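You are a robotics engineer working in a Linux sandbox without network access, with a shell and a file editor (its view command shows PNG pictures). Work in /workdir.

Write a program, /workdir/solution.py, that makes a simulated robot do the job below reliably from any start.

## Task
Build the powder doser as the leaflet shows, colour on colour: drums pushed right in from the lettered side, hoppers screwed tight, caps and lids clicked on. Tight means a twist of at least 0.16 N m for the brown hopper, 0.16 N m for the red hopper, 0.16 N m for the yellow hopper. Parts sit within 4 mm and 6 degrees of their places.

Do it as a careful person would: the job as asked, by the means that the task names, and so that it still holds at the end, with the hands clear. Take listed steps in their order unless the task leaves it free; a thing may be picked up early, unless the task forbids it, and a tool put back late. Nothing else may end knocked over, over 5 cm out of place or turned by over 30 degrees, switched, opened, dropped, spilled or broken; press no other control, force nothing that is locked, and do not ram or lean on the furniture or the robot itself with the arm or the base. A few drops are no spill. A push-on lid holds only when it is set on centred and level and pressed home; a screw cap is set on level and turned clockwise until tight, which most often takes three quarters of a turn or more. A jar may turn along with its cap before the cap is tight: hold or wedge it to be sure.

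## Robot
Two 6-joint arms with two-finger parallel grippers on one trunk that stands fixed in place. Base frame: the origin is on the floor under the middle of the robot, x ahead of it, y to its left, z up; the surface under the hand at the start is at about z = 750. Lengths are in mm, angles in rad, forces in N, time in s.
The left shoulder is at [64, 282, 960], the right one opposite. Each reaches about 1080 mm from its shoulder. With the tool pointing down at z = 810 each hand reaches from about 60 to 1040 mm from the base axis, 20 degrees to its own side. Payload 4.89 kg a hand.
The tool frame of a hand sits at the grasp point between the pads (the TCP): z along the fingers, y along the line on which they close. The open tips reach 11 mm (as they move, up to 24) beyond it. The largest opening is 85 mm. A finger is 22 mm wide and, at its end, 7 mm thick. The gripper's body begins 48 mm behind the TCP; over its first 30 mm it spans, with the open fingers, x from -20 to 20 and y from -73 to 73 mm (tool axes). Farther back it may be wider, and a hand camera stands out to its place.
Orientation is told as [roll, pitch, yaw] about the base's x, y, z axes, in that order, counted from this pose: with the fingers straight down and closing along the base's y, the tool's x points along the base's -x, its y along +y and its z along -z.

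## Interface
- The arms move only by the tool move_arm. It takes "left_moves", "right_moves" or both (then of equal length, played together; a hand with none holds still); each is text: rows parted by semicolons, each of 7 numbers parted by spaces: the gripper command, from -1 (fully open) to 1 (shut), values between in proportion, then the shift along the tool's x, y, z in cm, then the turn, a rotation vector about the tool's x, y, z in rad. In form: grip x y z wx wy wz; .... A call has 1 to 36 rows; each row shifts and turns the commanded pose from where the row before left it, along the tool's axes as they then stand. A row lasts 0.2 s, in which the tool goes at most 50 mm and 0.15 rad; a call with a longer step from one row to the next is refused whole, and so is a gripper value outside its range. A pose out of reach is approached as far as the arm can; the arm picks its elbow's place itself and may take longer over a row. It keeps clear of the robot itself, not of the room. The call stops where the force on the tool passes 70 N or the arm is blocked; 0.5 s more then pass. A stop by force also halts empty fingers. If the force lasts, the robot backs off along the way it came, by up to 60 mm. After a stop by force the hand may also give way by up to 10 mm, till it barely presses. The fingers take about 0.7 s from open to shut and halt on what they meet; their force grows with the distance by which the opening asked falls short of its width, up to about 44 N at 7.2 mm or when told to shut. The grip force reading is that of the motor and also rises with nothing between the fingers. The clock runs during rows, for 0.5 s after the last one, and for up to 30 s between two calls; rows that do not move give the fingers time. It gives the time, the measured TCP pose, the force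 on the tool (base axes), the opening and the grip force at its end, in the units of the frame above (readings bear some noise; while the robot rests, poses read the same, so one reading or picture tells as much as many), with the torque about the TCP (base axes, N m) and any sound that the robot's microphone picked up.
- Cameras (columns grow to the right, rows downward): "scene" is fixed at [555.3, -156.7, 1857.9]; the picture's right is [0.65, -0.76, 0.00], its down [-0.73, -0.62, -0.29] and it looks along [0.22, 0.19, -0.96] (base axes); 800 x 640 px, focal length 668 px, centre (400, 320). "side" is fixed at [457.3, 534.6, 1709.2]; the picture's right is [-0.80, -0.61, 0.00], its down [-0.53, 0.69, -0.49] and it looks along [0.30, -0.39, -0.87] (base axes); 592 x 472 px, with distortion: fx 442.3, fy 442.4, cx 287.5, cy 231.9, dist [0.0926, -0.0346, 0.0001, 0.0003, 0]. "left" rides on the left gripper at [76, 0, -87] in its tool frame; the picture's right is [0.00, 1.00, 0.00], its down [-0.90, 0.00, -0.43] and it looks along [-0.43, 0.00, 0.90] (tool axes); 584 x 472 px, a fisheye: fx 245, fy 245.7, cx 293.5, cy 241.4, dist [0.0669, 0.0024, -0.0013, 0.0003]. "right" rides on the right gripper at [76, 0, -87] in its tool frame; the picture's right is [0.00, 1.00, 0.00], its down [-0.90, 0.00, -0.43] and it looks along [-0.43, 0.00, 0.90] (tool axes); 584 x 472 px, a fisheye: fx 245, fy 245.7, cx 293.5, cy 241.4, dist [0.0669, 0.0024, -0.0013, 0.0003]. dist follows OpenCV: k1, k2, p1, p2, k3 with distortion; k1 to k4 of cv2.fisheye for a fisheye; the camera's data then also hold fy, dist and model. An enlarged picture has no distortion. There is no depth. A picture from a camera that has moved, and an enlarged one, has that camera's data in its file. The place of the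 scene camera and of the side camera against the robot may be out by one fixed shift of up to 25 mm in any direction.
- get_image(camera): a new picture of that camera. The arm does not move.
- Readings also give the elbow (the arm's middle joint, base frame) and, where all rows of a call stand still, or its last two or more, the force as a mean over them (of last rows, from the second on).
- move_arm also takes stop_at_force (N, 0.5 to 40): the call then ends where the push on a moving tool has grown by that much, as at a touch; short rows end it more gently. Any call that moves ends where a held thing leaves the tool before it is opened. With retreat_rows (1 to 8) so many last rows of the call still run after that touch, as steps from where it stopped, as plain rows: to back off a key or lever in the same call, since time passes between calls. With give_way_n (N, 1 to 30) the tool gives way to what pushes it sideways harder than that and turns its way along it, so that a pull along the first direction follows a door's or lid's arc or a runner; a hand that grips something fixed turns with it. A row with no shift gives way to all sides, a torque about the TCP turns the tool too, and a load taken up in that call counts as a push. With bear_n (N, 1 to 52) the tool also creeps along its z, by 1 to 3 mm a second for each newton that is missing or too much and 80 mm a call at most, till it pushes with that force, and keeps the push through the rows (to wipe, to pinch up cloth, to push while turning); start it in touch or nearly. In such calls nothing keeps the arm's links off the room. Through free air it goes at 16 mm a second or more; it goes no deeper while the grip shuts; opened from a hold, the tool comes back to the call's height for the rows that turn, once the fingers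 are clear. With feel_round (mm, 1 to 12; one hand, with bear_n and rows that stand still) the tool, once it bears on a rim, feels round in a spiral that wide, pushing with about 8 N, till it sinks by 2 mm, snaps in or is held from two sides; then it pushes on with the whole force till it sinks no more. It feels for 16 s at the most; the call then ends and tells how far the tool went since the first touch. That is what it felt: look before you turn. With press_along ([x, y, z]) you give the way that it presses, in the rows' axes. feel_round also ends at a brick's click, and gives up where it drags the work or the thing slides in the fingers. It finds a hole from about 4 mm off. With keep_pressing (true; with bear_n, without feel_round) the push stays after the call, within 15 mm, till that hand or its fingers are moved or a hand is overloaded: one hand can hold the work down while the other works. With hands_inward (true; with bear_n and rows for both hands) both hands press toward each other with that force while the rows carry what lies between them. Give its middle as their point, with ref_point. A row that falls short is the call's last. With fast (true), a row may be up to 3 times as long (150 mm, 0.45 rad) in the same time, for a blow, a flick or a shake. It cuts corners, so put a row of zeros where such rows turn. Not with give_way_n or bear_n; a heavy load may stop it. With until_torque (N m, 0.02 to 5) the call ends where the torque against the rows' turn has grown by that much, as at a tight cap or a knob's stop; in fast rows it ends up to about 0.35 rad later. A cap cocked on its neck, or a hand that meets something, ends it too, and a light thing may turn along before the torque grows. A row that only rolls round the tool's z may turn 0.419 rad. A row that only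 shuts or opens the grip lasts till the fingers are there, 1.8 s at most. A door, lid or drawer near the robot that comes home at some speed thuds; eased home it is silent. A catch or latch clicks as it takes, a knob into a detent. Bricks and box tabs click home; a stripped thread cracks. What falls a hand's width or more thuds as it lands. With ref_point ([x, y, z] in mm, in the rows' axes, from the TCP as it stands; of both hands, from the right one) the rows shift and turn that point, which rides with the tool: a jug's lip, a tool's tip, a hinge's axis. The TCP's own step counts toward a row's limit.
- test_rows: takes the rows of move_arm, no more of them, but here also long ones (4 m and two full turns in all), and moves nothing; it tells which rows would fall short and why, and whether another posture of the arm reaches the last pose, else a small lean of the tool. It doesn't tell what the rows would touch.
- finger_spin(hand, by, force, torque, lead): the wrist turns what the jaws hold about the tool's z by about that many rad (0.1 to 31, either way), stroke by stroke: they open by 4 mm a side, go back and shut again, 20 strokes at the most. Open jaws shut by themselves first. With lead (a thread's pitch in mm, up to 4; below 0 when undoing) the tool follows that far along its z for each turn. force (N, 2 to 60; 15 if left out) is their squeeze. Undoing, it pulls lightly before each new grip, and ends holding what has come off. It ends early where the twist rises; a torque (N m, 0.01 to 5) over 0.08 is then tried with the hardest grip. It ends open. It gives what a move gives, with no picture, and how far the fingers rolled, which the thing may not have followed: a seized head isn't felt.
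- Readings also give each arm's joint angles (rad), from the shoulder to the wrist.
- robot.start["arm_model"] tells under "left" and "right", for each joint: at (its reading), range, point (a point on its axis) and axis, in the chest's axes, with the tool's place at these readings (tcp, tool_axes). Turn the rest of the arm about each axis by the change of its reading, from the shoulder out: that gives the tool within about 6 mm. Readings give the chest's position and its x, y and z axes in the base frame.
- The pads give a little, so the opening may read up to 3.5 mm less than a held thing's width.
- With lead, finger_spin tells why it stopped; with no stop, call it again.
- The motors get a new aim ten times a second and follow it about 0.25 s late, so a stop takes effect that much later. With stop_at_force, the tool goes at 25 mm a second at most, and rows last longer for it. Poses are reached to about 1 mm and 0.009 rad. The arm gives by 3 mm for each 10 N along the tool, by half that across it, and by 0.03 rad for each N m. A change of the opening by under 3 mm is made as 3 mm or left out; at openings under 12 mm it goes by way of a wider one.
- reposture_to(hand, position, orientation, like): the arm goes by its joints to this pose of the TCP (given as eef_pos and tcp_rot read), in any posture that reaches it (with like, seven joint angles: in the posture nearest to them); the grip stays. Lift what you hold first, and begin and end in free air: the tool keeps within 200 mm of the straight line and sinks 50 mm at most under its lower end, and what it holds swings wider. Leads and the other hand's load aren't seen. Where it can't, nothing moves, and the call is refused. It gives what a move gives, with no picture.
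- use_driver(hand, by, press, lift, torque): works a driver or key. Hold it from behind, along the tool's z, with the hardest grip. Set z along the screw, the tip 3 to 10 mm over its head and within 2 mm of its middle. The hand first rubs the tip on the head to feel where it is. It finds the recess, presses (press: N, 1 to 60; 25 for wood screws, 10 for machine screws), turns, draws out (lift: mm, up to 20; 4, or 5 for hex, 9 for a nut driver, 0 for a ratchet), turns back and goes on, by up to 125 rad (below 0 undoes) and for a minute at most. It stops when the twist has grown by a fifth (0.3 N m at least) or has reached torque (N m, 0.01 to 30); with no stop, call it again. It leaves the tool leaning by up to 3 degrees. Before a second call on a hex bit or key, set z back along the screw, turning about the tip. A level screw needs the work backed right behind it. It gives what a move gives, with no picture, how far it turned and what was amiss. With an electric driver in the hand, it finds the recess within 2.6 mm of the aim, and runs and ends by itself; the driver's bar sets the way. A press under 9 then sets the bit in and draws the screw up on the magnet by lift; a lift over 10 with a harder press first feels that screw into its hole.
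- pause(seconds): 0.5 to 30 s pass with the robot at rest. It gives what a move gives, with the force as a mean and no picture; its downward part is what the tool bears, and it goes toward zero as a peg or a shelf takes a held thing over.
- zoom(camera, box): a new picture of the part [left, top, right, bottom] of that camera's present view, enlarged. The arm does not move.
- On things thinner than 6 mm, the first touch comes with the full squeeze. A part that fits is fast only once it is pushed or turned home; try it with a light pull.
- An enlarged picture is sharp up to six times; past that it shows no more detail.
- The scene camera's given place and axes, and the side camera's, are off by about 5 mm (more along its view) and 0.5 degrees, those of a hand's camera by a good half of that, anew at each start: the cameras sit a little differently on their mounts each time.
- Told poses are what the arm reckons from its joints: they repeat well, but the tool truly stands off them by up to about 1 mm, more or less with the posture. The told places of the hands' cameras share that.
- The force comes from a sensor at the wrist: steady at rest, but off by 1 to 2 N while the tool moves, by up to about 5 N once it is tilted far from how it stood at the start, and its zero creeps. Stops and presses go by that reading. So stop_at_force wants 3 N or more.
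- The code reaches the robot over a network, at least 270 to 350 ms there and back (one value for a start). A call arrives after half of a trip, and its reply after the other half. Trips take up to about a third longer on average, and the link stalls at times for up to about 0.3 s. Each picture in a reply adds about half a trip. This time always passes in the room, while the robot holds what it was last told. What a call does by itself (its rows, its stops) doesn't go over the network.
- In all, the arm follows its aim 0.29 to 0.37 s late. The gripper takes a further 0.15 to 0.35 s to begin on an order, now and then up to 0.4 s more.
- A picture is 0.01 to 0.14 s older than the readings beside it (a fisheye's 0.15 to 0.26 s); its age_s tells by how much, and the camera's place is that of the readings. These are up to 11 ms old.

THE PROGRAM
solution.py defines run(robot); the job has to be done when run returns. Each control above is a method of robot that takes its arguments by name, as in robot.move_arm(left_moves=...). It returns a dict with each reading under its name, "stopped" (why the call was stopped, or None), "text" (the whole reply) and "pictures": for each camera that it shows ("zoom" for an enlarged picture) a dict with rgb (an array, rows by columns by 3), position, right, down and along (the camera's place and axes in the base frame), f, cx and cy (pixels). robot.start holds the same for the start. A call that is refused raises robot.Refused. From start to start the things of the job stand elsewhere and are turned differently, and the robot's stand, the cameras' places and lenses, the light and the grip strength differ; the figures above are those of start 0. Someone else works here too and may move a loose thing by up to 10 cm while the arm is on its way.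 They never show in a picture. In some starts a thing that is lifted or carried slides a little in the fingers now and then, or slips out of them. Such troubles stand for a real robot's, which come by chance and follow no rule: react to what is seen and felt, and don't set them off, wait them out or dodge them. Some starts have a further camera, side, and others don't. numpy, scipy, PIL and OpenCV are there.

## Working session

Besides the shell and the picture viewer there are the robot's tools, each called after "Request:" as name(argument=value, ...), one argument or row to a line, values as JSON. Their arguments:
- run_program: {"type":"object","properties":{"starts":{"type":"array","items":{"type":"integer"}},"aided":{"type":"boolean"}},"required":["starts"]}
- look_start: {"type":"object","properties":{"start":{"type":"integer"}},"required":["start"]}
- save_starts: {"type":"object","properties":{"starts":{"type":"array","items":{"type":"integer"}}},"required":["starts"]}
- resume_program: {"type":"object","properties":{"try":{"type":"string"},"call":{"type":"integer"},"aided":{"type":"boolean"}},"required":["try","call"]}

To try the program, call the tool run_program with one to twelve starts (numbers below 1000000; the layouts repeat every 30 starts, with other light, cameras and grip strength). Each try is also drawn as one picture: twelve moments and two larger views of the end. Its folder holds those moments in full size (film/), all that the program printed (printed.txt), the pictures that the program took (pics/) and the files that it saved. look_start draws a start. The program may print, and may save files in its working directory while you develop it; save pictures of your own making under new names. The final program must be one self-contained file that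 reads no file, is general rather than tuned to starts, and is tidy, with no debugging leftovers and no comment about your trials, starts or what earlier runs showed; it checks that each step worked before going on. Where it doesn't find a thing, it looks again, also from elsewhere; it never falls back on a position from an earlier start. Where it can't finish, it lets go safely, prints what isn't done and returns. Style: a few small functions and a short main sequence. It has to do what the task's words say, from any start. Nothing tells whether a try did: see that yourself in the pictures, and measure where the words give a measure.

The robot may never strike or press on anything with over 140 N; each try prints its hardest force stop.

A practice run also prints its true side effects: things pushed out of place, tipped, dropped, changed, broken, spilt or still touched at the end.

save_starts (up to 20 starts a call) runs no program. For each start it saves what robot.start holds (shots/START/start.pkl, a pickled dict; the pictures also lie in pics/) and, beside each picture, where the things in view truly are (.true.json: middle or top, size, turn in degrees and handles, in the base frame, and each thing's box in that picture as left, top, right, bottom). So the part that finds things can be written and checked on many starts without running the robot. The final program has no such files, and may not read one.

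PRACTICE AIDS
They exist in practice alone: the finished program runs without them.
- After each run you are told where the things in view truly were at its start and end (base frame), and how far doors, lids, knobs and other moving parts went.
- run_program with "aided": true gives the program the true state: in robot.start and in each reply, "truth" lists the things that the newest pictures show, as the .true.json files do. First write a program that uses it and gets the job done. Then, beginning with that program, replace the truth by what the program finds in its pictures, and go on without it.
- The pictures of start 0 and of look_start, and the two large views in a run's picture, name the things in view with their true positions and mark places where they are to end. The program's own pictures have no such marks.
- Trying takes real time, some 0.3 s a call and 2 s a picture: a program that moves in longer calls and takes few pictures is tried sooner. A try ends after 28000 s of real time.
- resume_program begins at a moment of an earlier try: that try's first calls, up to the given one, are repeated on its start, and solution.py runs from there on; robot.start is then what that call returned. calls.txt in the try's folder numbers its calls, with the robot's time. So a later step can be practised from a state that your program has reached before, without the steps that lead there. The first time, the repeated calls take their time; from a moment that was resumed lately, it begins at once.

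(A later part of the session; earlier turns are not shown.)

Request:
run_program(
  starts=[20,21,22,23,24,25,26,27,28,29],
  aided=false,
)

```text
start 20: the program ran to its end; ended at 2291 s after 957 calls; force stops 0; side effects: none; picture: runs/042_start20/film.png
truly, at the start (base frame, mm): doser plinth middle [805.0, -105.0, 758.0], turned -94.0 degrees; doser bridge middle [925.0, -100.0, 758.0], turned -90.0 degrees; beech upright middle [905.0, 115.0, 813.0], turned -90.0 degrees; beech upright middle [902.0, -316.0, 813.0], turned -89.0 degrees; portion cup middle [685.0, 51.0, 768.0], turned -157.0 degrees; brown valve housing middle [667.0, -47.0, 779.0], turned -45.0 degrees; dosing drum middle [706.0, 210.0, 776.0], turned -90.0 degrees; portion cup middle [674.0, 370.0, 768.0], turned 18.0 degrees; red valve housing middle [778.0, -329.0, 789.0], turned -57.0 degrees; dosing drum middle [704.0, -400.0, 776.0], turned -89.0 degrees; portion cup middle [669.0, -328.0, 778.0], turned 160.0 degrees; yellow valve housing middle [623.0, -490.0, 779.0], turned -21.0 degrees; dosing drum middle [706.0, -450.0, 776.0], turned -89.0 degrees; black locking cap middle [978.0, 234.0, 758.0], turned -54.0 degrees; black locking cap middle [901.0, -431.0, 768.0], turned -122.0 degrees; brown hopper middle [889.0, 304.0, 788.0], turned -24.0 degrees
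truly, at the end (base frame, mm): doser plinth middle [771.0, -104.0, 758.0], turned -94.0 degrees; doser bridge middle [771.0, -103.0, 844.0], turned -94.0 degrees; beech upright middle [781.0, 41.0, 809.0], turned -94.0 degrees; beech upright middle [762.0, -248.0, 809.0], turned -94.0 degrees; portion cup middle [771.0, -104.0, 774.0], turned -176.0 degrees; brown valve housing middle [776.0, -18.0, 866.0], turned -94.0 degrees; dosing drum middle [764.0, -17.0, 868.0], turned -94.0 degrees; portion cup middle [777.0, -19.0, 774.0], turned -9.0 degrees; red valve housing middle [771.0, -103.0, 866.0], turned -94.0 degrees; dosing drum middle [759.0, -102.0, 868.0], turned -94.0 degrees; portion cup middle [766.0, -189.0, 774.0], turned -170.0 degrees; yellow valve housing middle [765.0, -188.0, 866.0], turned -95.0 degrees; dosing drum middle [752.0, -187.0, 868.0], turned -95.0 degrees; black locking cap middle [781.0, 41.0, 861.0], turned 24.0 degrees; black locking cap middle [762.0, -248.0, 861.0], turned -164.0 degrees; brown hopper middle [776.0, -18.0, 925.0], turned -27.0 degrees
The doser is built.

start 21: the program ran to its end; ended at 1137 s after 465 calls; force stops 0; side effects: none; picture: runs/042_start21/film.png
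truly, at the start (base frame, mm): doser plinth middle [767.0, -94.0, 758.0], turned -92.0 degrees; doser bridge middle [875.0, -100.0, 758.0], turned -90.0 degrees; beech upright middle [855.0, 115.0, 813.0], turned -90.0 degrees; beech upright middle [867.0, -320.0, 813.0], turned -92.0 degrees; portion cup middle [899.0, 178.0, 776.0], turned -79.0 degrees; brown valve housing middle [812.0, 316.0, 789.0], turned -38.0 degrees; dosing drum middle [686.0, 274.0, 772.0], turned -79.0 degrees; portion cup middle [621.0, 62.0, 768.0], turned -93.0 degrees; red valve housing middle [792.0, -323.0, 789.0], turned -92.0 degrees; dosing drum middle [665.0, -393.0, 776.0], turned -92.0 degrees; portion cup middle [823.0, -397.0, 778.0], turned -8.0 degrees; yellow valve housing middle [637.0, -203.0, 779.0], turned -152.0 degrees; dosing drum middle [663.0, -443.0, 776.0], turned -92.0 degrees; black locking cap middle [907.0, 258.0, 758.0], turned 34.0 degrees; black locking cap middle [908.0, -433.0, 763.0], turned -34.0 degrees; brown hopper middle [874.0, 383.0, 778.0], turned 135.0 degrees
truly, at the end (base frame, mm): doser plinth middle [767.0, -94.0, 758.0], turned -92.0 degrees; doser bridge middle [880.0, -103.0, 758.0], turned -90.0 degrees; beech upright middle [855.0, 115.0, 813.0], turned -90.0 degrees; beech upright middle [867.0, -320.0, 813.0], turned -92.0 degrees; portion cup middle [899.0, 178.0, 776.0], turned -79.0 degrees; brown valve housing middle [812.0, 316.0, 789.0], turned -38.0 degrees; dosing drum middle [686.0, 274.0, 772.0], turned -79.0 degrees; portion cup middle [621.0, 62.0, 768.0], turned -93.0 degrees; red valve housing middle [792.0, -323.0, 789.0], turned -92.0 degrees; dosing drum middle [665.0, -393.0, 776.0], turned -92.0 degrees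; portion cup middle [823.0, -397.0, 778.0], turned -8.0 degrees; yellow valve housing middle [637.0, -203.0, 779.0], turned -152.0 degrees; dosing drum middle [663.0, -443.0, 776.0], turned -92.0 degrees; black locking cap middle [907.0, 258.0, 758.0], turned 34.0 degrees; black locking cap middle [908.0, -433.0, 763.0], turned -34.0 degrees; brown hopper middle [874.0, 383.0, 778.0], turned 135.0 degrees
Mishap: there is no safe way to get at it
Mishap: there is no safe way to get at it
Mishap: the fingers met something on their way to the cup
Mishap: the fingers met something on their way to the cup
Mishap: the cup is not where it was
Mishap: there is no safe way to get at it
Mishap: there is no safe way to get at it
Mishap: the cup is not where it was
Not done: cup, cup, cup, upright, upright, bridge, cap, cap, red housing, brown housing, yellow housing, drum, drum, drum, red hopper, brown hopper, yellow hopper, red lid, brown lid, yellow lid

start 22: the program ran to its end; ended at 2484 s after 1025 calls; force stops 0; side effects: none; picture: runs/042_start22/film.png
truly, at the start (base frame, mm): doser plinth middle [792.0, 105.0, 758.0], turned -94.0 degrees; doser bridge middle [914.0, 105.0, 758.0], turned -91.0 degrees; beech upright middle [905.0, 315.0, 813.0], turned -90.0 degrees; beech upright middle [905.0, -115.0, 813.0], turned -90.0 degrees; portion cup middle [803.0, 498.0, 778.0], turned 116.0 degrees; brown valve housing middle [650.0, 568.0, 779.0], turned 4.0 degrees; dosing drum middle [796.0, 329.0, 772.0], turned -33.0 degrees; portion cup middle [603.0, 272.0, 768.0], turned -106.0 degrees; red valve housing middle [831.0, -219.0, 789.0], turned 163.0 degrees; dosing drum middle [711.0, -68.0, 762.0], turned 56.0 degrees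; portion cup middle [668.0, 63.0, 768.0], turned -9.0 degrees; yellow valve housing middle [663.0, -17.0, 779.0], turned -125.0 degrees; dosing drum middle [705.0, -245.0, 776.0], turned -90.0 degrees; black locking cap middle [970.0, 428.0, 758.0], turned -175.0 degrees; black locking cap middle [956.0, -220.0, 758.0], turned 110.0 degrees; brown hopper middle [925.0, 594.0, 778.0], turned -105.0 degrees
truly, at the end (base frame, mm): doser plinth middle [792.0, 105.0, 758.0], turned -94.0 degrees; doser bridge middle [793.0, 105.0, 844.0], turned -94.0 degrees; beech upright middle [802.0, 249.0, 809.0], turned -94.0 degrees; beech upright middle [783.0, -40.0, 809.0], turned -94.0 degrees; portion cup middle [799.0, 191.0, 774.0], turned 81.0 degrees; brown valve housing middle [799.0, 189.0, 866.0], turned -95.0 degrees; dosing drum middle [786.0, 190.0, 868.0], turned -95.0 degrees; portion cup middle [793.0, 105.0, 774.0], turned -125.0 degrees; red valve housing middle [793.0, 104.0, 866.0], turned -94.0 degrees; dosing drum middle [782.0, 105.0, 868.0], turned -94.0 degrees; portion cup middle [787.0, 20.0, 774.0], turned 25.0 degrees; yellow valve housing middle [787.0, 20.0, 866.0], turned -95.0 degrees; dosing drum middle [774.0, 21.0, 868.0], turned -95.0 degrees; black locking cap middle [802.0, 249.0, 861.0], turned -179.0 degrees; black locking cap middle [783.0, -40.0, 861.0], turned 115.0 degrees; brown hopper middle [799.0, 189.0, 925.0], turned -31.0 degrees
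The doser is built.

start 23: the program ran to its end; ended at 1841 s after 833 calls; force stops 0; side effects: none; picture: runs/042_start23/film.png
truly, at the start (base frame, mm): doser plinth middle [760.0, -98.0, 758.0], turned -92.0 degrees; doser bridge middle [869.0, -97.0, 758.0], turned -90.0 degrees; beech upright middle [855.0, 115.0, 813.0], turned -90.0 degrees; beech upright middle [877.0, -310.0, 813.0], turned -89.0 degrees; portion cup middle [624.0, -129.0, 768.0], turned 61.0 degrees; brown valve housing middle [926.0, 158.0, 779.0], turned 90.0 degrees; dosing drum middle [640.0, 294.0, 772.0], turned -55.0 degrees; portion cup middle [856.0, 180.0, 778.0], turned -69.0 degrees; red valve housing middle [800.0, -386.0, 789.0], turned -87.0 degrees; dosing drum middle [558.0, -370.0, 762.0], turned 51.0 degrees; portion cup middle [680.0, -340.0, 778.0], turned 14.0 degrees; yellow valve housing middle [930.0, -371.0, 779.0], turned -96.0 degrees; dosing drum middle [679.0, -443.0, 776.0], turned -89.0 degrees; black locking cap middle [928.0, 249.0, 758.0], turned -132.0 degrees; black locking cap middle [909.0, -422.0, 768.0], turned 16.0 degrees; brown hopper middle [948.0, 305.0, 778.0], turned -64.0 degrees
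truly, at the end (base frame, mm): doser plinth middle [759.0, -98.0, 758.0], turned -91.0 degrees; doser bridge middle [760.0, -98.0, 844.0], turned -91.0 degrees; beech upright middle [762.0, 47.0, 809.0], turned -91.0 degrees; beech upright middle [756.0, -243.0, 809.0], turned -91.0 degrees; portion cup middle [760.0, -98.0, 774.0], turned 60.0 degrees; brown valve housing middle [762.0, -13.0, 866.0], turned -91.0 degrees; dosing drum middle [751.0, -13.0, 868.0], turned -91.0 degrees; portion cup middle [761.0, -13.0, 774.0], turned -21.0 degrees; red valve housing middle [760.0, -98.0, 866.0], turned -91.0 degrees; dosing drum middle [749.0, -98.0, 868.0], turned -91.0 degrees; portion cup middle [758.0, -183.0, 774.0], turned 27.0 degrees; yellow valve housing middle [759.0, -183.0, 866.0], turned -92.0 degrees; dosing drum middle [747.0, -183.0, 868.0], turned -92.0 degrees; black locking cap middle [762.0, 47.0, 861.0], turned 173.0 degrees; black locking cap middle [756.0, -243.0, 861.0], turned -96.0 degrees; brown hopper middle [948.0, 305.0, 778.0], turned -64.0 degrees
Mishap: there is no safe way to get at it
Mishap: there is no safe way to get at it
Mishap: the fingers met something on their way to the red hopper
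Mishap: the fingers met something on their way to the red hopper
Mishap: the fingers met something on their way to the red hopper
Mishap: the fingers met something on their way to the red hopper
Mishap: the fingers met something on their way to the red hopper
Mishap: the fingers met something on their way to the red hopper
Not done: red hopper, brown hopper, yellow hopper, red lid, brown lid, yellow lid

start 24: the program ran to its end; ended at 2514 s after 1038 calls; force stops 0; side effects: none; picture: runs/042_start24/film.png
truly, at the start (base frame, mm): doser plinth middle [745.0, 0.0, 758.0], turned -90.0 degrees; doser bridge middle [867.0, 12.0, 758.0], turned -90.0 degrees; beech upright middle [855.0, 215.0, 813.0], turned -90.0 degrees; beech upright middle [843.0, -212.0, 813.0], turned -92.0 degrees; portion cup middle [647.0, 137.0, 768.0], turned -97.0 degrees; brown valve housing middle [583.0, 222.0, 779.0], turned 81.0 degrees; dosing drum middle [541.0, 325.0, 762.0], turned -149.0 degrees; portion cup middle [695.0, 213.0, 778.0], turned -15.0 degrees; red valve housing middle [739.0, -223.0, 789.0], turned -87.0 degrees; dosing drum middle [642.0, -287.0, 776.0], turned -92.0 degrees; portion cup middle [603.0, -102.0, 768.0], turned -53.0 degrees; yellow valve housing middle [553.0, -393.0, 779.0], turned 89.0 degrees; dosing drum middle [640.0, -337.0, 776.0], turned -92.0 degrees; black locking cap middle [932.0, 380.0, 758.0], turned 85.0 degrees; black locking cap middle [920.0, -296.0, 758.0], turned -127.0 degrees; brown hopper middle [989.0, 479.0, 778.0], turned -171.0 degrees
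truly, at the end (base frame, mm): doser plinth middle [745.0, 0.0, 758.0], turned -90.0 degrees; doser bridge middle [745.0, 0.0, 844.0], turned -90.0 degrees; beech upright middle [746.0, 145.0, 809.0], turned -90.0 degrees; beech upright middle [745.0, -145.0, 809.0], turned -90.0 degrees; portion cup middle [745.0, 0.0, 774.0], turned -127.0 degrees; brown valve housing middle [746.0, 85.0, 866.0], turned -91.0 degrees; dosing drum middle [734.0, 85.0, 868.0], turned -91.0 degrees; portion cup middle [746.0, 85.0, 774.0], turned -31.0 degrees; red valve housing middle [745.0, 0.0, 866.0], turned -89.0 degrees; dosing drum middle [734.0, -1.0, 868.0], turned -89.0 degrees; portion cup middle [746.0, -85.0, 774.0], turned -38.0 degrees; yellow valve housing middle [745.0, -86.0, 866.0], turned -91.0 degrees; dosing drum middle [733.0, -85.0, 868.0], turned -91.0 degrees; black locking cap middle [746.0, 145.0, 861.0], turned 69.0 degrees; black locking cap middle [745.0, -145.0, 861.0], turned -56.0 degrees; brown hopper middle [746.0, 85.0, 925.0], turned -140.0 degrees
Mishap: the drum slipped out of the fingers
Mishap: something slipped in the right hand
The doser is built.

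start 25: the program ran to its end; ended at 2438 s after 1007 calls; force stops 0; side effects: none; picture: runs/042_start25/film.png
truly, at the start (base frame, mm): doser plinth middle [752.0, 56.0, 758.0], turned -89.0 degrees; doser bridge middle [871.0, 40.0, 758.0], turned -89.0 degrees; beech upright middle [855.0, 265.0, 813.0], turned -90.0 degrees; beech upright middle [855.0, -165.0, 813.0], turned -90.0 degrees; portion cup middle [625.0, 103.0, 768.0], turned 161.0 degrees; brown valve housing middle [915.0, 352.0, 779.0], turned 149.0 degrees; dosing drum middle [558.0, 343.0, 762.0], turned 5.0 degrees; portion cup middle [788.0, 435.0, 778.0], turned 178.0 degrees; red valve housing middle [921.0, -228.0, 779.0], turned -165.0 degrees; dosing drum middle [719.0, -159.0, 772.0], turned 144.0 degrees; portion cup middle [641.0, -148.0, 778.0], turned -159.0 degrees; yellow valve housing middle [946.0, -342.0, 779.0], turned 148.0 degrees; dosing drum middle [655.0, -295.0, 776.0], turned -90.0 degrees; black locking cap middle [901.0, 417.0, 763.0], turned -173.0 degrees; black locking cap middle [785.0, -229.0, 768.0], turned -171.0 degrees; brown hopper middle [955.0, 553.0, 778.0], turned 41.0 degrees
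truly, at the end (base frame, mm): doser plinth middle [752.0, 56.0, 758.0], turned -89.0 degrees; doser bridge middle [752.0, 56.0, 844.0], turned -89.0 degrees; beech upright middle [749.0, 201.0, 809.0], turned -89.0 degrees; beech upright middle [755.0, -89.0, 809.0], turned -89.0 degrees; portion cup middle [753.0, 57.0, 774.0], turned 163.0 degrees; brown valve housing middle [751.0, 141.0, 866.0], turned -89.0 degrees; dosing drum middle [740.0, 141.0, 868.0], turned 91.0 degrees; portion cup middle [751.0, 141.0, 774.0], turned 138.0 degrees; red valve housing middle [752.0, 56.0, 866.0], turned -89.0 degrees; dosing drum middle [738.0, 56.0, 868.0], turned -89.0 degrees; portion cup middle [755.0, -29.0, 774.0], turned -159.0 degrees; yellow valve housing middle [753.0, -29.0, 866.0], turned -89.0 degrees; dosing drum middle [741.0, -29.0, 868.0], turned -89.0 degrees; black locking cap middle [749.0, 201.0, 861.0], turned -143.0 degrees; black locking cap middle [755.0, -89.0, 861.0], turned 136.0 degrees; brown hopper middle [751.0, 141.0, 925.0], turned 146.0 degrees
Mishap: there is no safe way to get at it
The doser is built.

start 26: the program ran to its end; ended at 2235 s after 940 calls; force stops 0; side effects: none; picture: runs/042_start26/film.png
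truly, at the start (base frame, mm): doser plinth middle [809.0, 48.0, 758.0], turned -91.0 degrees; doser bridge middle [925.0, 50.0, 758.0], turned -90.0 degrees; beech upright middle [914.0, 268.0, 813.0], turned -91.0 degrees; beech upright middle [905.0, -165.0, 813.0], turned -90.0 degrees; portion cup middle [628.0, 174.0, 768.0], turned -109.0 degrees; brown valve housing middle [925.0, 323.0, 789.0], turned 148.0 degrees; dosing drum middle [753.0, 253.0, 772.0], turned -87.0 degrees; portion cup middle [659.0, 259.0, 773.0], turned 84.0 degrees; red valve housing middle [689.0, -95.0, 779.0], turned -57.0 degrees; dosing drum middle [779.0, -175.0, 772.0], turned 42.0 degrees; portion cup middle [670.0, 22.0, 768.0], turned 12.0 degrees; yellow valve housing middle [619.0, -338.0, 779.0], turned 20.0 degrees; dosing drum middle [705.0, -295.0, 776.0], turned -90.0 degrees; black locking cap middle [945.0, 377.0, 768.0], turned 176.0 degrees; black locking cap middle [834.0, -229.0, 768.0], turned 78.0 degrees; brown hopper middle [949.0, 434.0, 788.0], turned -5.0 degrees
truly, at the end (base frame, mm): doser plinth middle [809.0, 48.0, 758.0], turned -91.0 degrees; doser bridge middle [809.0, 48.0, 844.0], turned -92.0 degrees; beech upright middle [813.0, 193.0, 809.0], turned -91.0 degrees; beech upright middle [805.0, -97.0, 809.0], turned -91.0 degrees; portion cup middle [809.0, 48.0, 774.0], turned -114.0 degrees; brown valve housing middle [811.0, 133.0, 866.0], turned -93.0 degrees; dosing drum middle [799.0, 134.0, 868.0], turned -93.0 degrees; portion cup middle [811.0, 132.0, 774.0], turned 112.0 degrees; red valve housing middle [809.0, 48.0, 866.0], turned -92.0 degrees; dosing drum middle [796.0, 48.0, 868.0], turned -92.0 degrees; portion cup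 middle [807.0, -37.0, 774.0], turned 7.0 degrees; yellow valve housing middle [807.0, -37.0, 866.0], turned -92.0 degrees; dosing drum middle [794.0, -37.0, 868.0], turned -92.0 degrees; black locking cap middle [813.0, 193.0, 861.0], turned 176.0 degrees; black locking cap middle [805.0, -97.0, 861.0], turned 139.0 degrees; brown hopper middle [811.0, 133.0, 925.0], turned -34.0 degrees
Mishap: the brown lid is not where it was
The doser is built.

start 27: the program ran to its end; ended at 2274 s after 1063 calls; force stops 0; side effects: none; picture: runs/042_start27/film.png
truly, at the start (base frame, mm): doser plinth middle [807.0, -44.0, 758.0], turned -87.0 degrees; doser bridge middle [924.0, -60.0, 758.0], turned -89.0 degrees; beech upright middle [911.0, 186.0, 813.0], turned -87.0 degrees; beech upright middle [905.0, -265.0, 813.0], turned -90.0 degrees; portion cup middle [637.0, 97.0, 768.0], turned 28.0 degrees; brown valve housing middle [671.0, 312.0, 789.0], turned 110.0 degrees; dosing drum middle [754.0, 252.0, 772.0], turned 180.0 degrees; portion cup middle [762.0, 365.0, 778.0], turned 169.0 degrees; red valve housing middle [700.0, -186.0, 779.0], turned 95.0 degrees; dosing drum middle [705.0, -345.0, 776.0], turned -90.0 degrees; portion cup middle [957.0, -386.0, 773.0], turned 67.0 degrees; yellow valve housing middle [634.0, -371.0, 779.0], turned 28.0 degrees; dosing drum middle [705.0, -395.0, 776.0], turned -90.0 degrees; black locking cap middle [930.0, 304.0, 768.0], turned 72.0 degrees; black locking cap middle [990.0, -303.0, 758.0], turned 108.0 degrees; brown hopper middle [946.0, 367.0, 786.0], turned 3.0 degrees
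truly, at the end (base frame, mm): doser plinth middle [806.0, -43.0, 758.0], turned -87.0 degrees; doser bridge middle [807.0, -43.0, 844.0], turned -87.0 degrees; beech upright middle [798.0, 101.0, 809.0], turned -87.0 degrees; beech upright middle [815.0, -188.0, 809.0], turned -87.0 degrees; portion cup middle [806.0, -43.0, 774.0], turned 2.0 degrees; brown valve housing middle [803.0, 42.0, 866.0], turned -87.0 degrees; dosing drum middle [754.0, 252.0, 772.0], turned 180.0 degrees; portion cup middle [801.0, 41.0, 774.0], turned 142.0 degrees; red valve housing middle [807.0, -43.0, 866.0], turned -87.0 degrees; dosing drum middle [705.0, -345.0, 776.0], turned -90.0 degrees; portion cup middle [812.0, -128.0, 774.0], turned 57.0 degrees; yellow valve housing middle [656.0, -40.0, 772.0], turned 90.0 degrees; dosing drum middle [705.0, -395.0, 776.0], turned -90.0 degrees; black locking cap middle [798.0, 101.0, 861.0], turned 123.0 degrees; black locking cap middle [815.0, -188.0, 861.0], turned 91.0 degrees; brown hopper middle [946.0, 367.0, 786.0], turned 3.0 degrees
Mishap: the yellow housing slipped out of the fingers
Mishap: no grip on the yellow housing suits its seat
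Mishap: no grip on the yellow housing suits its seat
Mishap: the yellow housing was sliding out of the fingers
Mishap: no grip on the yellow housing suits its seat
Mishap: the yellow housing slipped out of the fingers
Mishap: no grip on the yellow housing suits its seat
Mishap: the yellow housing has shifted in the fingers
Not done: yellow housing, drum, drum, drum, red hopper, brown hopper, yellow hopper, red lid, brown lid, yellow lid

start 28: the program ran to its end; ended at 2930 s after 1290 calls; force stops 0; side effects: none; picture: runs/042_start28/film.png
truly, at the start (base frame, mm): doser plinth middle [779.0, -47.0, 758.0], turned -97.0 degrees; doser bridge middle [928.0, -56.0, 758.0], turned -90.0 degrees; beech upright middle [905.0, 165.0, 813.0], turned -90.0 degrees; beech upright middle [905.0, -265.0, 813.0], turned -90.0 degrees; portion cup middle [639.0, -2.0, 768.0], turned -157.0 degrees; brown valve housing middle [908.0, 386.0, 789.0], turned -90.0 degrees; dosing drum middle [706.0, 260.0, 776.0], turned -90.0 degrees; portion cup middle [633.0, 163.0, 768.0], turned -173.0 degrees; red valve housing middle [624.0, -391.0, 779.0], turned -33.0 degrees; dosing drum middle [741.0, -320.0, 772.0], turned -177.0 degrees; portion cup middle [619.0, -263.0, 768.0], turned -170.0 degrees; yellow valve housing middle [1000.0, -481.0, 772.0], turned 57.0 degrees; dosing drum middle [705.0, -395.0, 776.0], turned -90.0 degrees; black locking cap middle [933.0, 257.0, 768.0], turned 76.0 degrees; black locking cap middle [986.0, -359.0, 758.0], turned 130.0 degrees; brown hopper middle [837.0, 371.0, 788.0], turned 7.0 degrees
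truly, at the end (base frame, mm): doser plinth middle [787.0, -102.0, 758.0], turned -98.0 degrees; doser bridge middle [913.0, -149.0, 783.0], turned -105.0 degrees; beech upright middle [913.0, 0.0, 775.0], turned -111.0 degrees; beech upright middle [840.0, -281.0, 791.0], turned -102.0 degrees; portion cup middle [787.0, -102.0, 774.0], turned -165.0 degrees; brown valve housing middle [958.0, -72.0, 779.0], turned -104.0 degrees; dosing drum middle [518.0, 54.0, 762.0], turned -105.0 degrees; portion cup middle [799.0, -18.0, 774.0], turned 157.0 degrees; red valve housing middle [947.0, -164.0, 776.0], turned -61.0 degrees; dosing drum middle [942.0, -166.0, 786.0], turned -79.0 degrees; portion cup middle [775.0, -187.0, 774.0], turned -176.0 degrees; yellow valve housing middle [929.0, -241.0, 772.0], turned -104.0 degrees; dosing drum middle [703.0, -428.0, 776.0], turned -92.0 degrees; black locking cap middle [454.0, -605.0, 762.0], turned 80.0 degrees; black locking cap middle [769.0, -375.0, 768.0], turned 42.0 degrees; brown hopper middle [786.0, 380.0, 778.0], turned -38.0 degrees
Mishap: the fingers met something on their way to the bridge
Mishap: something slipped in the left hand
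Mishap: the cap is not where it was
Mishap: the bridge is not to be seen
Mishap: the bridge is not to be seen
Mishap: the bridge is not to be seen
Mishap: the bridge is not to be seen
Mishap: the bridge is not to be seen
Mishap: the bridge is not to be seen
Not done: plinth, cup, cup, cup, upright, upright, bridge, cap, cap, red housing, brown housing, yellow housing, drum, drum, drum, red hopper, brown hopper, yellow hopper, red lid, brown lid, yellow lid

start 29: the program ran to its end; ended at 2482 s after 1017 calls; force stops 0; side effects: none; picture: runs/042_start29/film.png
truly, at the start (base frame, mm): doser plinth middle [795.0, -50.0, 758.0], turned -90.0 degrees; doser bridge middle [919.0, -51.0, 758.0], turned -89.0 degrees; beech upright middle [881.0, 169.0, 813.0], turned -93.0 degrees; beech upright middle [908.0, -278.0, 813.0], turned -89.0 degrees; portion cup middle [654.0, 28.0, 768.0], turned 52.0 degrees; brown valve housing middle [669.0, 175.0, 789.0], turned 142.0 degrees; dosing drum middle [686.0, 273.0, 776.0], turned -93.0 degrees; portion cup middle [846.0, 355.0, 778.0], turned 23.0 degrees; red valve housing middle [1014.0, -359.0, 779.0], turned -164.0 degrees; dosing drum middle [698.0, -313.0, 772.0], turned -23.0 degrees; portion cup middle [823.0, -305.0, 778.0], turned 74.0 degrees; yellow valve housing middle [604.0, -242.0, 779.0], turned 161.0 degrees; dosing drum middle [687.0, -405.0, 772.0], turned -10.0 degrees; black locking cap middle [963.0, 302.0, 758.0], turned -28.0 degrees; black locking cap middle [928.0, -383.0, 768.0], turned 142.0 degrees; brown hopper middle [951.0, 454.0, 778.0], turned 101.0 degrees
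truly, at the end (base frame, mm): doser plinth middle [795.0, -50.0, 758.0], turned -90.0 degrees; doser bridge middle [796.0, -50.0, 844.0], turned -90.0 degrees; beech upright middle [796.0, 95.0, 809.0], turned -90.0 degrees; beech upright middle [795.0, -195.0, 809.0], turned -90.0 degrees; portion cup middle [795.0, -51.0, 774.0], turned 37.0 degrees; brown valve housing middle [797.0, 35.0, 866.0], turned -90.0 degrees; dosing drum middle [785.0, 35.0, 868.0], turned -90.0 degrees; portion cup middle [796.0, 35.0, 774.0], turned -54.0 degrees; red valve housing middle [797.0, -50.0, 866.0], turned -90.0 degrees; dosing drum middle [785.0, -50.0, 868.0], turned -90.0 degrees; portion cup middle [795.0, -136.0, 774.0], turned 108.0 degrees; yellow valve housing middle [796.0, -136.0, 866.0], turned -90.0 degrees; dosing drum middle [784.0, -136.0, 868.0], turned -90.0 degrees; black locking cap middle [796.0, 95.0, 861.0], turned -179.0 degrees; black locking cap middle [795.0, -195.0, 861.0], turned -180.0 degrees; brown hopper middle [797.0, 35.0, 925.0], turned -117.0 degrees
The doser is built.
```

```bash
cd /workdir; cut -c1-220 runs/042_start21/log.txt | grep -v "sight " | head -120
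```

```text
     0 c0 p0 STEP survey  wall 0 cpu 4
   270 c153 p72 fix [-2.   2.3  2.7] [-0.  -0.1  0.2] [2.2 0.9 2.7] [-0.  -0.3  0.1]
   270 c153 p72 STEP draw_near plinth 0 wall 812 cpu 157
   299 c157 p74   examine plinth r0.72 n2 [765.7 -92.8 749.3] [-0.   0.3 -2.4] moved 0.4 
   299 c157 p74 STEP draw_near bridge 0 wall 832 cpu 158
   308 c161 p76   examine bridge r0.81 n2 [873.8 -98.4 749.7] [ 0.2  0.  -0. ] moved 0.8 
   308 c161 p76 STEP advance cup 0.0 wall 840 cpu 158
   318 c165 p78   examine cup r0.48 n2 [ 948.1 -102.1  772.2] [ 99.3 -28.2   7.7] moved 29.8 
   356 c177 p84   examine cup r0.45 n2 [937.3 -99.8 793.3] [-111.6  -10.8 -132.4] moved 308.1 
   366 c181 p86   examine cup r0.42 n2 [947.8 -62.2 794.7] [-115.7    1.3   83.3] moved 290.0 
   376 c185 p88   examine cup r0.42 n2 [ 921.7 -269.6  758.8] [80.1  0.  87.9] moved 9.9 
   376 c185 p88   cost plan 47.4
   376 c185 p88 MISHAP there is no safe way to get at it
   376 c185 p88 STEP advance cup 0.0 wall 910 cpu 172
   393 c191 p90   examine cup r0.41 n2 [ 946.  -120.9  782.8] [82.2  0.1 76. ] moved 124.0 
   434 c203 p96   examine cup r0.44 n2 [ 933.5 -120.8  782.1] [-105.   -13.8  -87.5] moved 155.4 
   446 c207 p98   examine cup r0.45 n2 [935.6 -21.  809.5] [ 97.4  18.2 166.5] moved 280.0 
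   458 c211 p100   examine cup r0.45 n2 [ 980.9 -174.1  789.6] [  82.7   -0.  -172.1] moved 155.6 
   458 c211 p100   cost plan 38.0
   458 c211 p100 MISHAP there is no safe way to get at it
   458 c211 p100 STEP advance cup 0.0 wall 989 cpu 189
   475 c217 p102   examine cup r0.44 n2 [ 990.9 -170.7  773.5] [ 83.9   0.2 -91.9] moved 139.9 
   517 c229 p108   examine cup r0.36 n2 [955.1   6.9 768. ] [83.1 -0.5  3.9] moved 6.0 
   529 c233 p110   examine cup r0.36 n2 [ 969.5 -131.1  779.8] [  87.3    0.3 -159.7] moved 16.8 
   543 c237 p112   examine cup r0.35 n2 [ 989.1 -164.   786.9] [ 81.5   0.1 -84.8] moved 9.4 
   543 c237 p112   cost plan 44.8
   552 c239 p113   refit cup True r0.38 n244 moved [-2.1  0.3  0. ] 0.0 
   555 c241 p113   unsettled reach_for [-1.9 -4.2 -5.8] [-1.5  0.2  0.5]
   557 c243 p113   feel reach_for True short [-30.   31.1  25.4] F [ 0.  -2.1  4.7] lean 1.09 
   557 c243 p113 MISHAP the fingers met something on their way to the cup
   557 c243 p113 STEP advance cup 0.0 wall 1083 cpu 204
   570 c249 p115   examine cup r0.45 n2 [ 978.4 -174.6  787.6] [  83.6   15.6 -171.8] moved 141.4 
   608 c261 p121   examine cup r0.37 n2 [ 959.4 -127.7  784. ] [-95.3  31.3  82.2] moved 306.3 
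   619 c265 p123   examine cup r0.45 n2 [ 957.2 -166.1  784.4] [-97.   -0.4  89.8] moved 2.9 
   630 c269 p125   examine cup r0.36 n2 [917.8 -62.7 765.2] [ 69.2 -11.3  82.7] moved 291.3 
   630 c269 p125   cost plan 23.1
   638 c271 p126   refit cup True r0.63 n251 moved [-1.1  0.   0. ] 0.6 
   644 c274 p126   feel reach_for True short [-16.1   6.   10.2] F [ 1.2 -2.2  1.9] lean 1.07 
   644 c274 p126 MISHAP the fingers met something on their way to the cup
   644 c274 p126 STEP advance cup 0.0 wall 1163 cpu 221
   658 c280 p128   examine cup r0.43 n2 [ 996.8 -175.2  781.2] [ 68.4  61.7 172.7] moved 83.1 
   698 c292 p134   examine cup r0.40 n2 [969.    5.7 767.1] [88.6  4.1  6.1] moved 286.7 
   709 c296 p136   examine cup r0.33 n2 [942.9 -65.5 778.7] [-104.     5.    89.4] moved 304.2 
   721 c300 p138   examine cup r0.43 n2 [897.9 -69.2 794. ] [ 69.4 -26.   97.9] moved 293.5 
   721 c300 p138   cost plan 4.5
   728 c302 p139   refit cup False r0.28 n202 moved [ 0.7 -0.2 -0. ] 1.3 
   728 c302 p139 MISHAP the cup is not where it was
   728 c302 p139 STEP advance cup 0.0 wall 1235 cpu 239
   740 c308 p141   examine cup r0.41 n2 [953.3 -70.4 772.3] [ 83.9  16.1 -96.8] moved 292.6 
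   779 c320 p147   examine cup r0.35 n2 [947.4 -14.5 786.4] [ 79.5  -0.1 -90.3] moved 314.1 
   791 c324 p149   examine cup r0.35 n2 [ 976.  -118.1  777.8] [-94.5  16.3  89.2] moved 187.0 
   802 c328 p151   examine cup r0.35 n2 [911.  -76.1 766. ] [20.2 54.9 17.3] moved 79.9 
   921 c399 p185   examine cup r0.38 n2 [ 965.  -149.5  771.2] [ 93.7 -11.3 170.1] moved 2.5 
   931 c403 p187   examine cup r0.54 n2 [967.4 -37.5 767.7] [-97.1 -16.3 -12.6] moved 312.1 
   931 c403 p187   cost plan 52.8
   931 c403 p187 MISHAP there is no safe way to get at it
   931 c403 p187 STEP advance cup 0.0 wall 1415 cpu 271
   947 c409 p189   examine cup r0.51 n2 [990.4 -26.  772.2] [  82.1   15.8 -170.3] moved 313.1 
   964 c415 p192   cost look 4.2
   985 c421 p195   examine cup r0.37 n2 [ 968.4 -123.3  786.8] [-111.6   11.3   84.4] moved 1.4 
  1004 c426 p197   examine cup r0.37 n2 [989.   55.3 769.3] [-96.7  15.8  82.9] moved 6.1 
  1017 c430 p199   examine cup r0.39 n2 [986.3  28.9 780.1] [ 95.8  11.2 -92.8] moved 276.4 
  1017 c430 p199   cost plan 68.6
  1017 c430 p199 MISHAP there is no safe way to get at it
  1017 c430 p199 STEP advance cup 0.0 wall 1494 cpu 286
  1039 c437 p201   examine cup r0.38 n2 [1004.6  -13.8  776.3] [  76.5    4.4 -153.6] moved 38.1 
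  1056 c443 p204   cost look 4.0
  1082 c449 p207   examine cup r0.43 n2 [ 965.2 -111.3  778.2] [85.7 -0.  -5. ] moved 304.0 
  1094 c453 p209   examine cup r0.34 n2 [968.6  11.9 766. ] [-103.5  -18.7 -157.6] moved 2.3 
  1111 c458 p211   examine cup r0.35 n2 [980.4  43.5 748.8] [ 0.5  0.1 -4. ] moved 14.5 
  1111 c458 p211   cost plan 5.6
  1126 c461 p212   refit cup False r0.22 n268 moved [0.8 0.6 0. ] 1.4 
  1126 c461 p212 MISHAP the cup is not where it was
  1126 c461 p212 STEP withdraw  wall 1589 cpu 303
  1136 c465 p212 END wall 1595 cpu 303 mem 356
```

View /workdir/runs/042_start21/film.png

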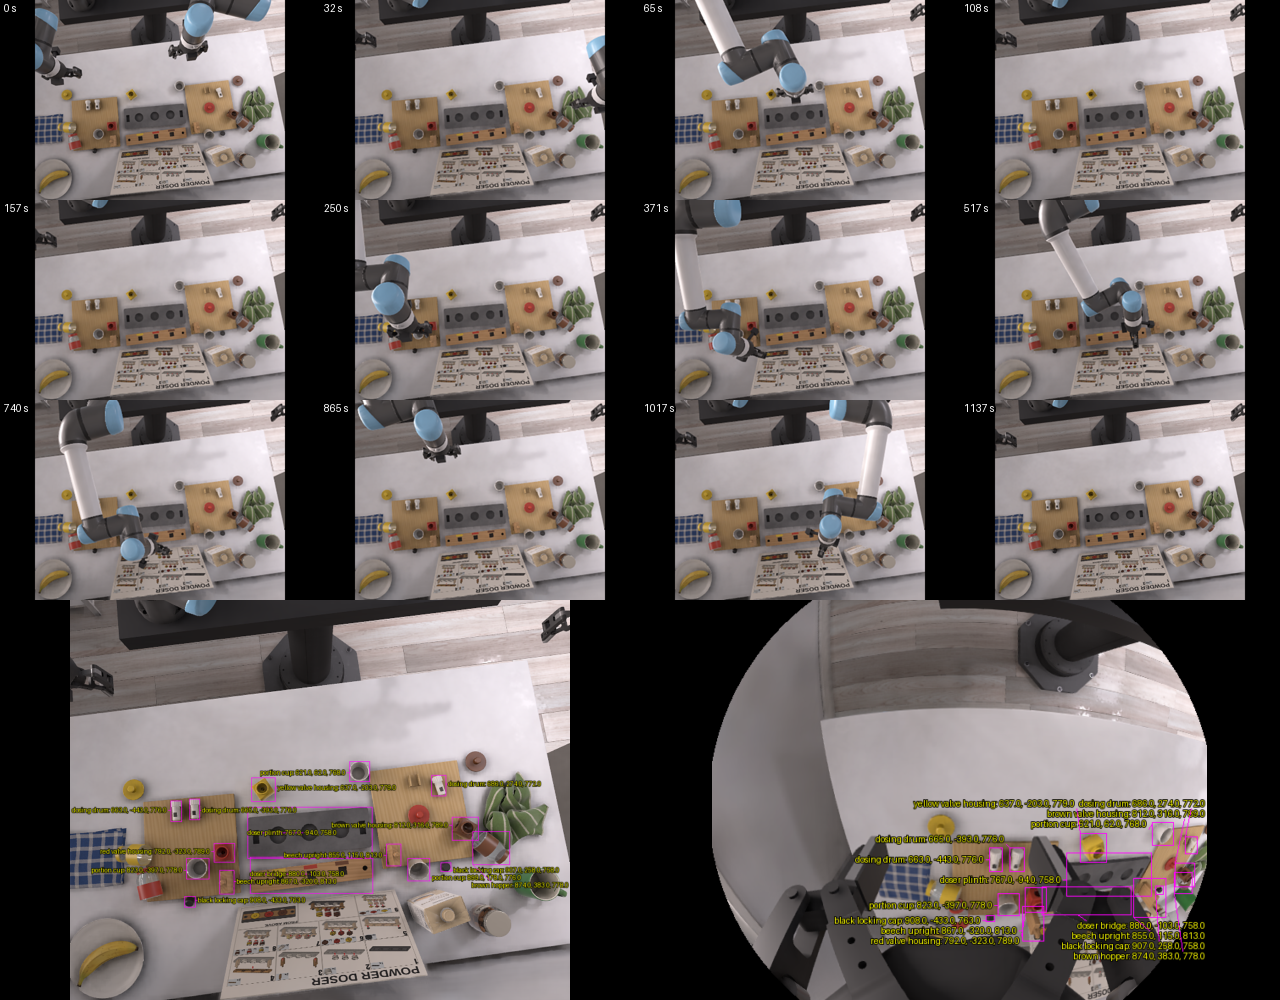

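```bash
cd /workdir; grep "sight " runs/042_start21/log.txt | cut -c1-260 | head -40; for s in 20 22 23 24 25 26 27 28 29; do grep "sight cup" runs/042_start$s/log.txt | head -1 | cut -c1-260; done
```

```text
    95 c67 p32   sight plinth slate 0.63@[763 -93 760] 0.41@[ 760 -178  760] 0.30@[767  -8 761]
   157 c90 p42   sight bridge beech 0.65@[874 -99 757] 0.39@[ 875 -164  757] 0.39@[875 -14 757]
   157 c90 p42   sight upright beech 0.53@[ 866 -319  814] 0.50@[854 116 815] 0.40@[ 873 -217  759] 0.39@[873  20 760]
   157 c90 p42   sight cup white 0.52@[ 822 -395  778] 0.51@[620  63 769] 0.34@[ 950 -125  776] 0.34@[ 931 -269  782] 0.28@[953  94 773]
   157 c90 p42   sight housing red 0.49@[ 791 -321  789] 0.21@[ 859 -518  794]
   157 c90 p42   sight housing brown 0.40@[811 318 790] 0.18@[ 947 -169  790] 0.16@[858 374 783]
   157 c90 p42   sight housing yellow 0.53@[ 636 -202  779] 0.21@[ 588 -554  763] 0.17@[ 771 -543  783]
   157 c90 p42   sight hopper red 0.46@[ 844 -525  787] 0.20@[ 796 -324  783] 0.16@[758 205 770]
   157 c90 p42   sight hopper brown 0.33@[873 384 779] 0.17@[815 318 779] 0.14@[631 393 759]
   157 c90 p42   sight hopper yellow 0.43@[ 764 -562  783] 0.22@[ 586 -559  754] 0.19@[ 636 -201  824]
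   157 c90 p42   sight lid red 0.56@[759 208 774] 0.27@[ 793 -326  786]
   157 c90 p42   sight lid brown 0.47@[630 393 764] 0.19@[819 319 782]
   157 c90 p42   sight lid yellow 0.66@[ 586 -559  764] 0.26@[ 637 -201  778] 0.21@[ 991 -599  772]
   157 c90 p42   sight drum white 0.71@[ 662 -442  776] 0.69@[ 664 -392  776] 0.60@[686 276 773] 0.35@[ 927 -265  765] 0.33@[1058 -127  762]
   157 c90 p42   sight cap black 0.60@[ 907 -431  763] 0.46@[906 260 758] 0.32@[ 752 -238  774] 0.30@[764  52 780]
   337 c173 p82   sight cup white 0.30@[ 955 -126  762] 0.27@[918 -47 794] 0.24@[ 937 -270  771] 0.23@[ 941 -165  787]
   414 c199 p94   sight cup white 0.32@[ 954 -118  764] 0.30@[957  -9 768] 0.24@[ 973 -169  791] 0.22@[ 952 -169  776]
   499 c225 p106   sight cup white 0.30@[957 -10 770] 0.29@[ 952 -120  771] 0.25@[ 972 -168  787] 0.24@[1024 -125  770]
   592 c257 p119   sight cup white 0.29@[ 941 -122  774] 0.27@[ 939 -166  781] 0.27@[927 -68 786] 0.25@[949 -52 768]
   678 c288 p132   sight cup white 0.34@[961 -20 773] 0.29@[930 -60 776] 0.28@[928 -76 768] 0.26@[ 925 -171  776]
   760 c316 p145   sight cup white 0.27@[954 -17 784] 0.25@[ 962 -123  777] 0.24@[932 -85 778] 0.23@[ 973 -164  760]
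   900 c395 p183   sight cup white 0.52@[620  63 769] 0.52@[ 822 -396  777] 0.36@[ 968 -131  771] 0.35@[971 -14 769] 0.27@[ 969 -279  766]
   968 c417 p193   sight cup white 0.33@[ 952 -123  779] 0.30@[976  53 768] 0.30@[956  29 783] 0.25@[1076    4  775]
  1061 c445 p205   sight cup white 0.35@[ 971 -133  764] 0.29@[974  -5 762] 0.27@[976  50 779] 0.22@[944 -42 789]
   162 c90 p42   sight cup white 0.65@[ 670 -327  777] 0.53@[685  51 769] 0.48@[674 370 769] 0.33@[1011   -6  775] 0.33@[1012 -118  771]
   161 c90 p42   sight cup white 0.51@[603 272 767] 0.51@[803 498 778] 0.46@[668  63 766] 0.35@[985 222 792] 0.33@[995 184 765]
   163 c90 p42   sight cup white 0.55@[ 682 -340  777] 0.52@[ 625 -129  767] 0.47@[857 181 777] 0.31@[ 955 -135  780] 0.31@[959 -19 773]
   162 c90 p42   sight cup white 0.60@[ 603 -104  767] 0.57@[647 136 768] 0.51@[695 212 778] 0.28@[956 -46 769] 0.27@[1005  223  770]
   160 c90 p42   sight cup white 0.63@[ 640 -148  778] 0.50@[624 103 767] 0.46@[787 435 777] 0.31@[957  17 768]
   158 c90 p42   sight cup white 0.59@[629 173 767] 0.58@[671  21 768] 0.56@[661 258 773] 0.37@[1016   -6  765] 0.37@[998 216 784]
   165 c90 p42   sight cup white 0.57@[763 366 779] 0.56@[638  97 768] 0.46@[ 958 -386  773] 0.32@[999 138 775] 0.31@[1015   32  763]
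   163 c90 p42   sight cup white 0.62@[ 619 -262  767] 0.59@[634 164 768] 0.49@[639  -1 769] 0.32@[1010  -81  769] 0.28@[1115 -244  790]
   162 c90 p42   sight cup white 0.58@[655  28 767] 0.57@[ 824 -306  778] 0.55@[847 355 777] 0.37@[1007   14  772] 0.29@[1030 -104  797]
```

```bash
cd /workdir; grep -n "STEP advance red hopper" runs/042_start23/log.txt | head -1; awk '/STEP advance red hopper/{f=1} f' runs/042_start23/log.txt | cut -c1-200 | head -70
```

```text
338:  1522 c674 p216 STEP advance red hopper 0.0 wall 2331 cpu 198
  1522 c674 p216 STEP advance red hopper 0.0 wall 2331 cpu 198
  1532 c678 p218   examine red hopper r0.02 n2 [ 889.1 -546.6  755.2] [  83.5   29.3 -180. ] moved 305.2 
  1554 c686 p222   sight hopper red 
  1653 c753 p254   sight hopper red 0.43@[1136 -445  776] 0.21@[760 207 766] 0.18@[756 207 781]
  1679 c757 p256   examine red hopper r0.87 n2 [1148.1 -408.   777.6] [ 89.2 -31.5 -19.3] moved 2.9 
  1679 c757 p256   cost plan 26.4
  1679 c757 p256 MISHAP there is no safe way to get at it
  1679 c757 p256 STEP advance red hopper 0.0 wall 2471 cpu 220
  1692 c763 p258   examine red hopper r0.91 n2 [1148.2 -407.8  777.3] [ 89.6 -31.5 -19.2] moved 0.8 
  1692 c763 p258   cost plan 27.3
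  1692 c763 p258 MISHAP there is no safe way to get at it
  1692 c763 p258 STEP advance red hopper 0.0 wall 2481 cpu 221
  1706 c769 p260   examine red hopper r0.88 n2 [1148.2 -408.1  777.4] [ 89.3 -31.5 -19.3] moved 0.5 
  1706 c769 p260   cost plan 26.8
  1713 c771 p261   refit red hopper True r0.89 n399 moved [-0.2  0.2 -0.1] 0.1 
  1720 c774 p261   feel reach_for True short [-4.9 -1.5  4.5] F [3.4 3.4 0.1] lean 0.93 
  1720 c774 p261 MISHAP the fingers met something on their way to the red hopper
  1720 c774 p261 STEP advance red hopper 0.0 wall 2504 cpu 222
  1732 c780 p263   examine red hopper r0.89 n2 [1147.9 -407.9  777.3] [ 89.  -47.6 -18.9] moved 28.0 
  1732 c780 p263   cost plan 28.4
  1736 c782 p264   refit red hopper True r0.89 n349 moved [-1.4 -1.   0.3] 0.6 
  1742 c785 p264   feel reach_for True short [-3.3 -1.4  3.6] F [3.3 3.7 0.9] lean 0.94 
  1742 c785 p264 MISHAP the fingers met something on their way to the red hopper
  1742 c785 p264 STEP advance red hopper 0.0 wall 2522 cpu 223
  1755 c791 p266   examine red hopper r0.88 n2 [1151.7 -409.2  776.6] [ 89.6 -31.6 -19.2] moved 27.9 
  1755 c791 p266   cost plan 31.1
  1758 c793 p267   refit red hopper True r0.93 n412 moved [-0.3  0.4  0. ] 0.5 
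  1765 c796 p267   feel reach_for True short [-1.9 -0.4  3.7] F [3.1 3.4 0.2] lean 0.84 
  1765 c796 p267 MISHAP the fingers met something on their way to the red hopper
  1765 c796 p267 STEP advance red hopper 0.0 wall 2539 cpu 224
  1777 c802 p269   examine red hopper r0.87 n2 [1151.6 -409.6  776.8] [ 89.3 -31.6 -19.2] moved 1.2 
  1777 c802 p269   cost plan 30.7
  1780 c804 p270   refit red hopper True r0.87 n348 moved [-1.3 -0.3  0.2] 0.5 
  1787 c807 p270   feel reach_for True short [-4.2 -1.3  4.1] F [3.2 3.8 0.6] lean 0.93 
  1787 c807 p270 MISHAP the fingers met something on their way to the red hopper
  1787 c807 p270 STEP advance red hopper 0.0 wall 2556 cpu 224
  1800 c813 p272   examine red hopper r0.90 n2 [1152.  -409.2  776.7] [ 89.7 -31.6 -19.2] moved 1.9 
  1800 c813 p272   cost plan 33.2
  1803 c815 p273   refit red hopper True r0.94 n411 moved [-0.7  0.2  0. ] 0.5 
  1809 c818 p273   feel reach_for True short [-5.4  0.3  4.7] F [ 1.7  3.  -1.7] lean 0.84 
  1809 c818 p273 MISHAP the fingers met something on their way to the red hopper
  1809 c818 p273 STEP advance red hopper 0.0 wall 2573 cpu 225
  1821 c824 p275   examine red hopper r0.89 n2 [1151.7 -409.3  776.6] [ 89.4 -47.6 -19. ] moved 28.0 
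  1821 c824 p275   cost plan 33.6
  1825 c826 p276   refit red hopper True r0.83 n348 moved [-1.3 -0.7  0.4] 0.4 
  1831 c829 p276   feel reach_for True short [-5.3 -2.   5.3] F [2.2 3.  0.6] lean 0.95 
  1831 c829 p276 MISHAP the fingers met something on their way to the red hopper
  1831 c829 p276 STEP withdraw  wall 2588 cpu 226
  1841 c833 p276 END wall 2594 cpu 226 mem 357
```

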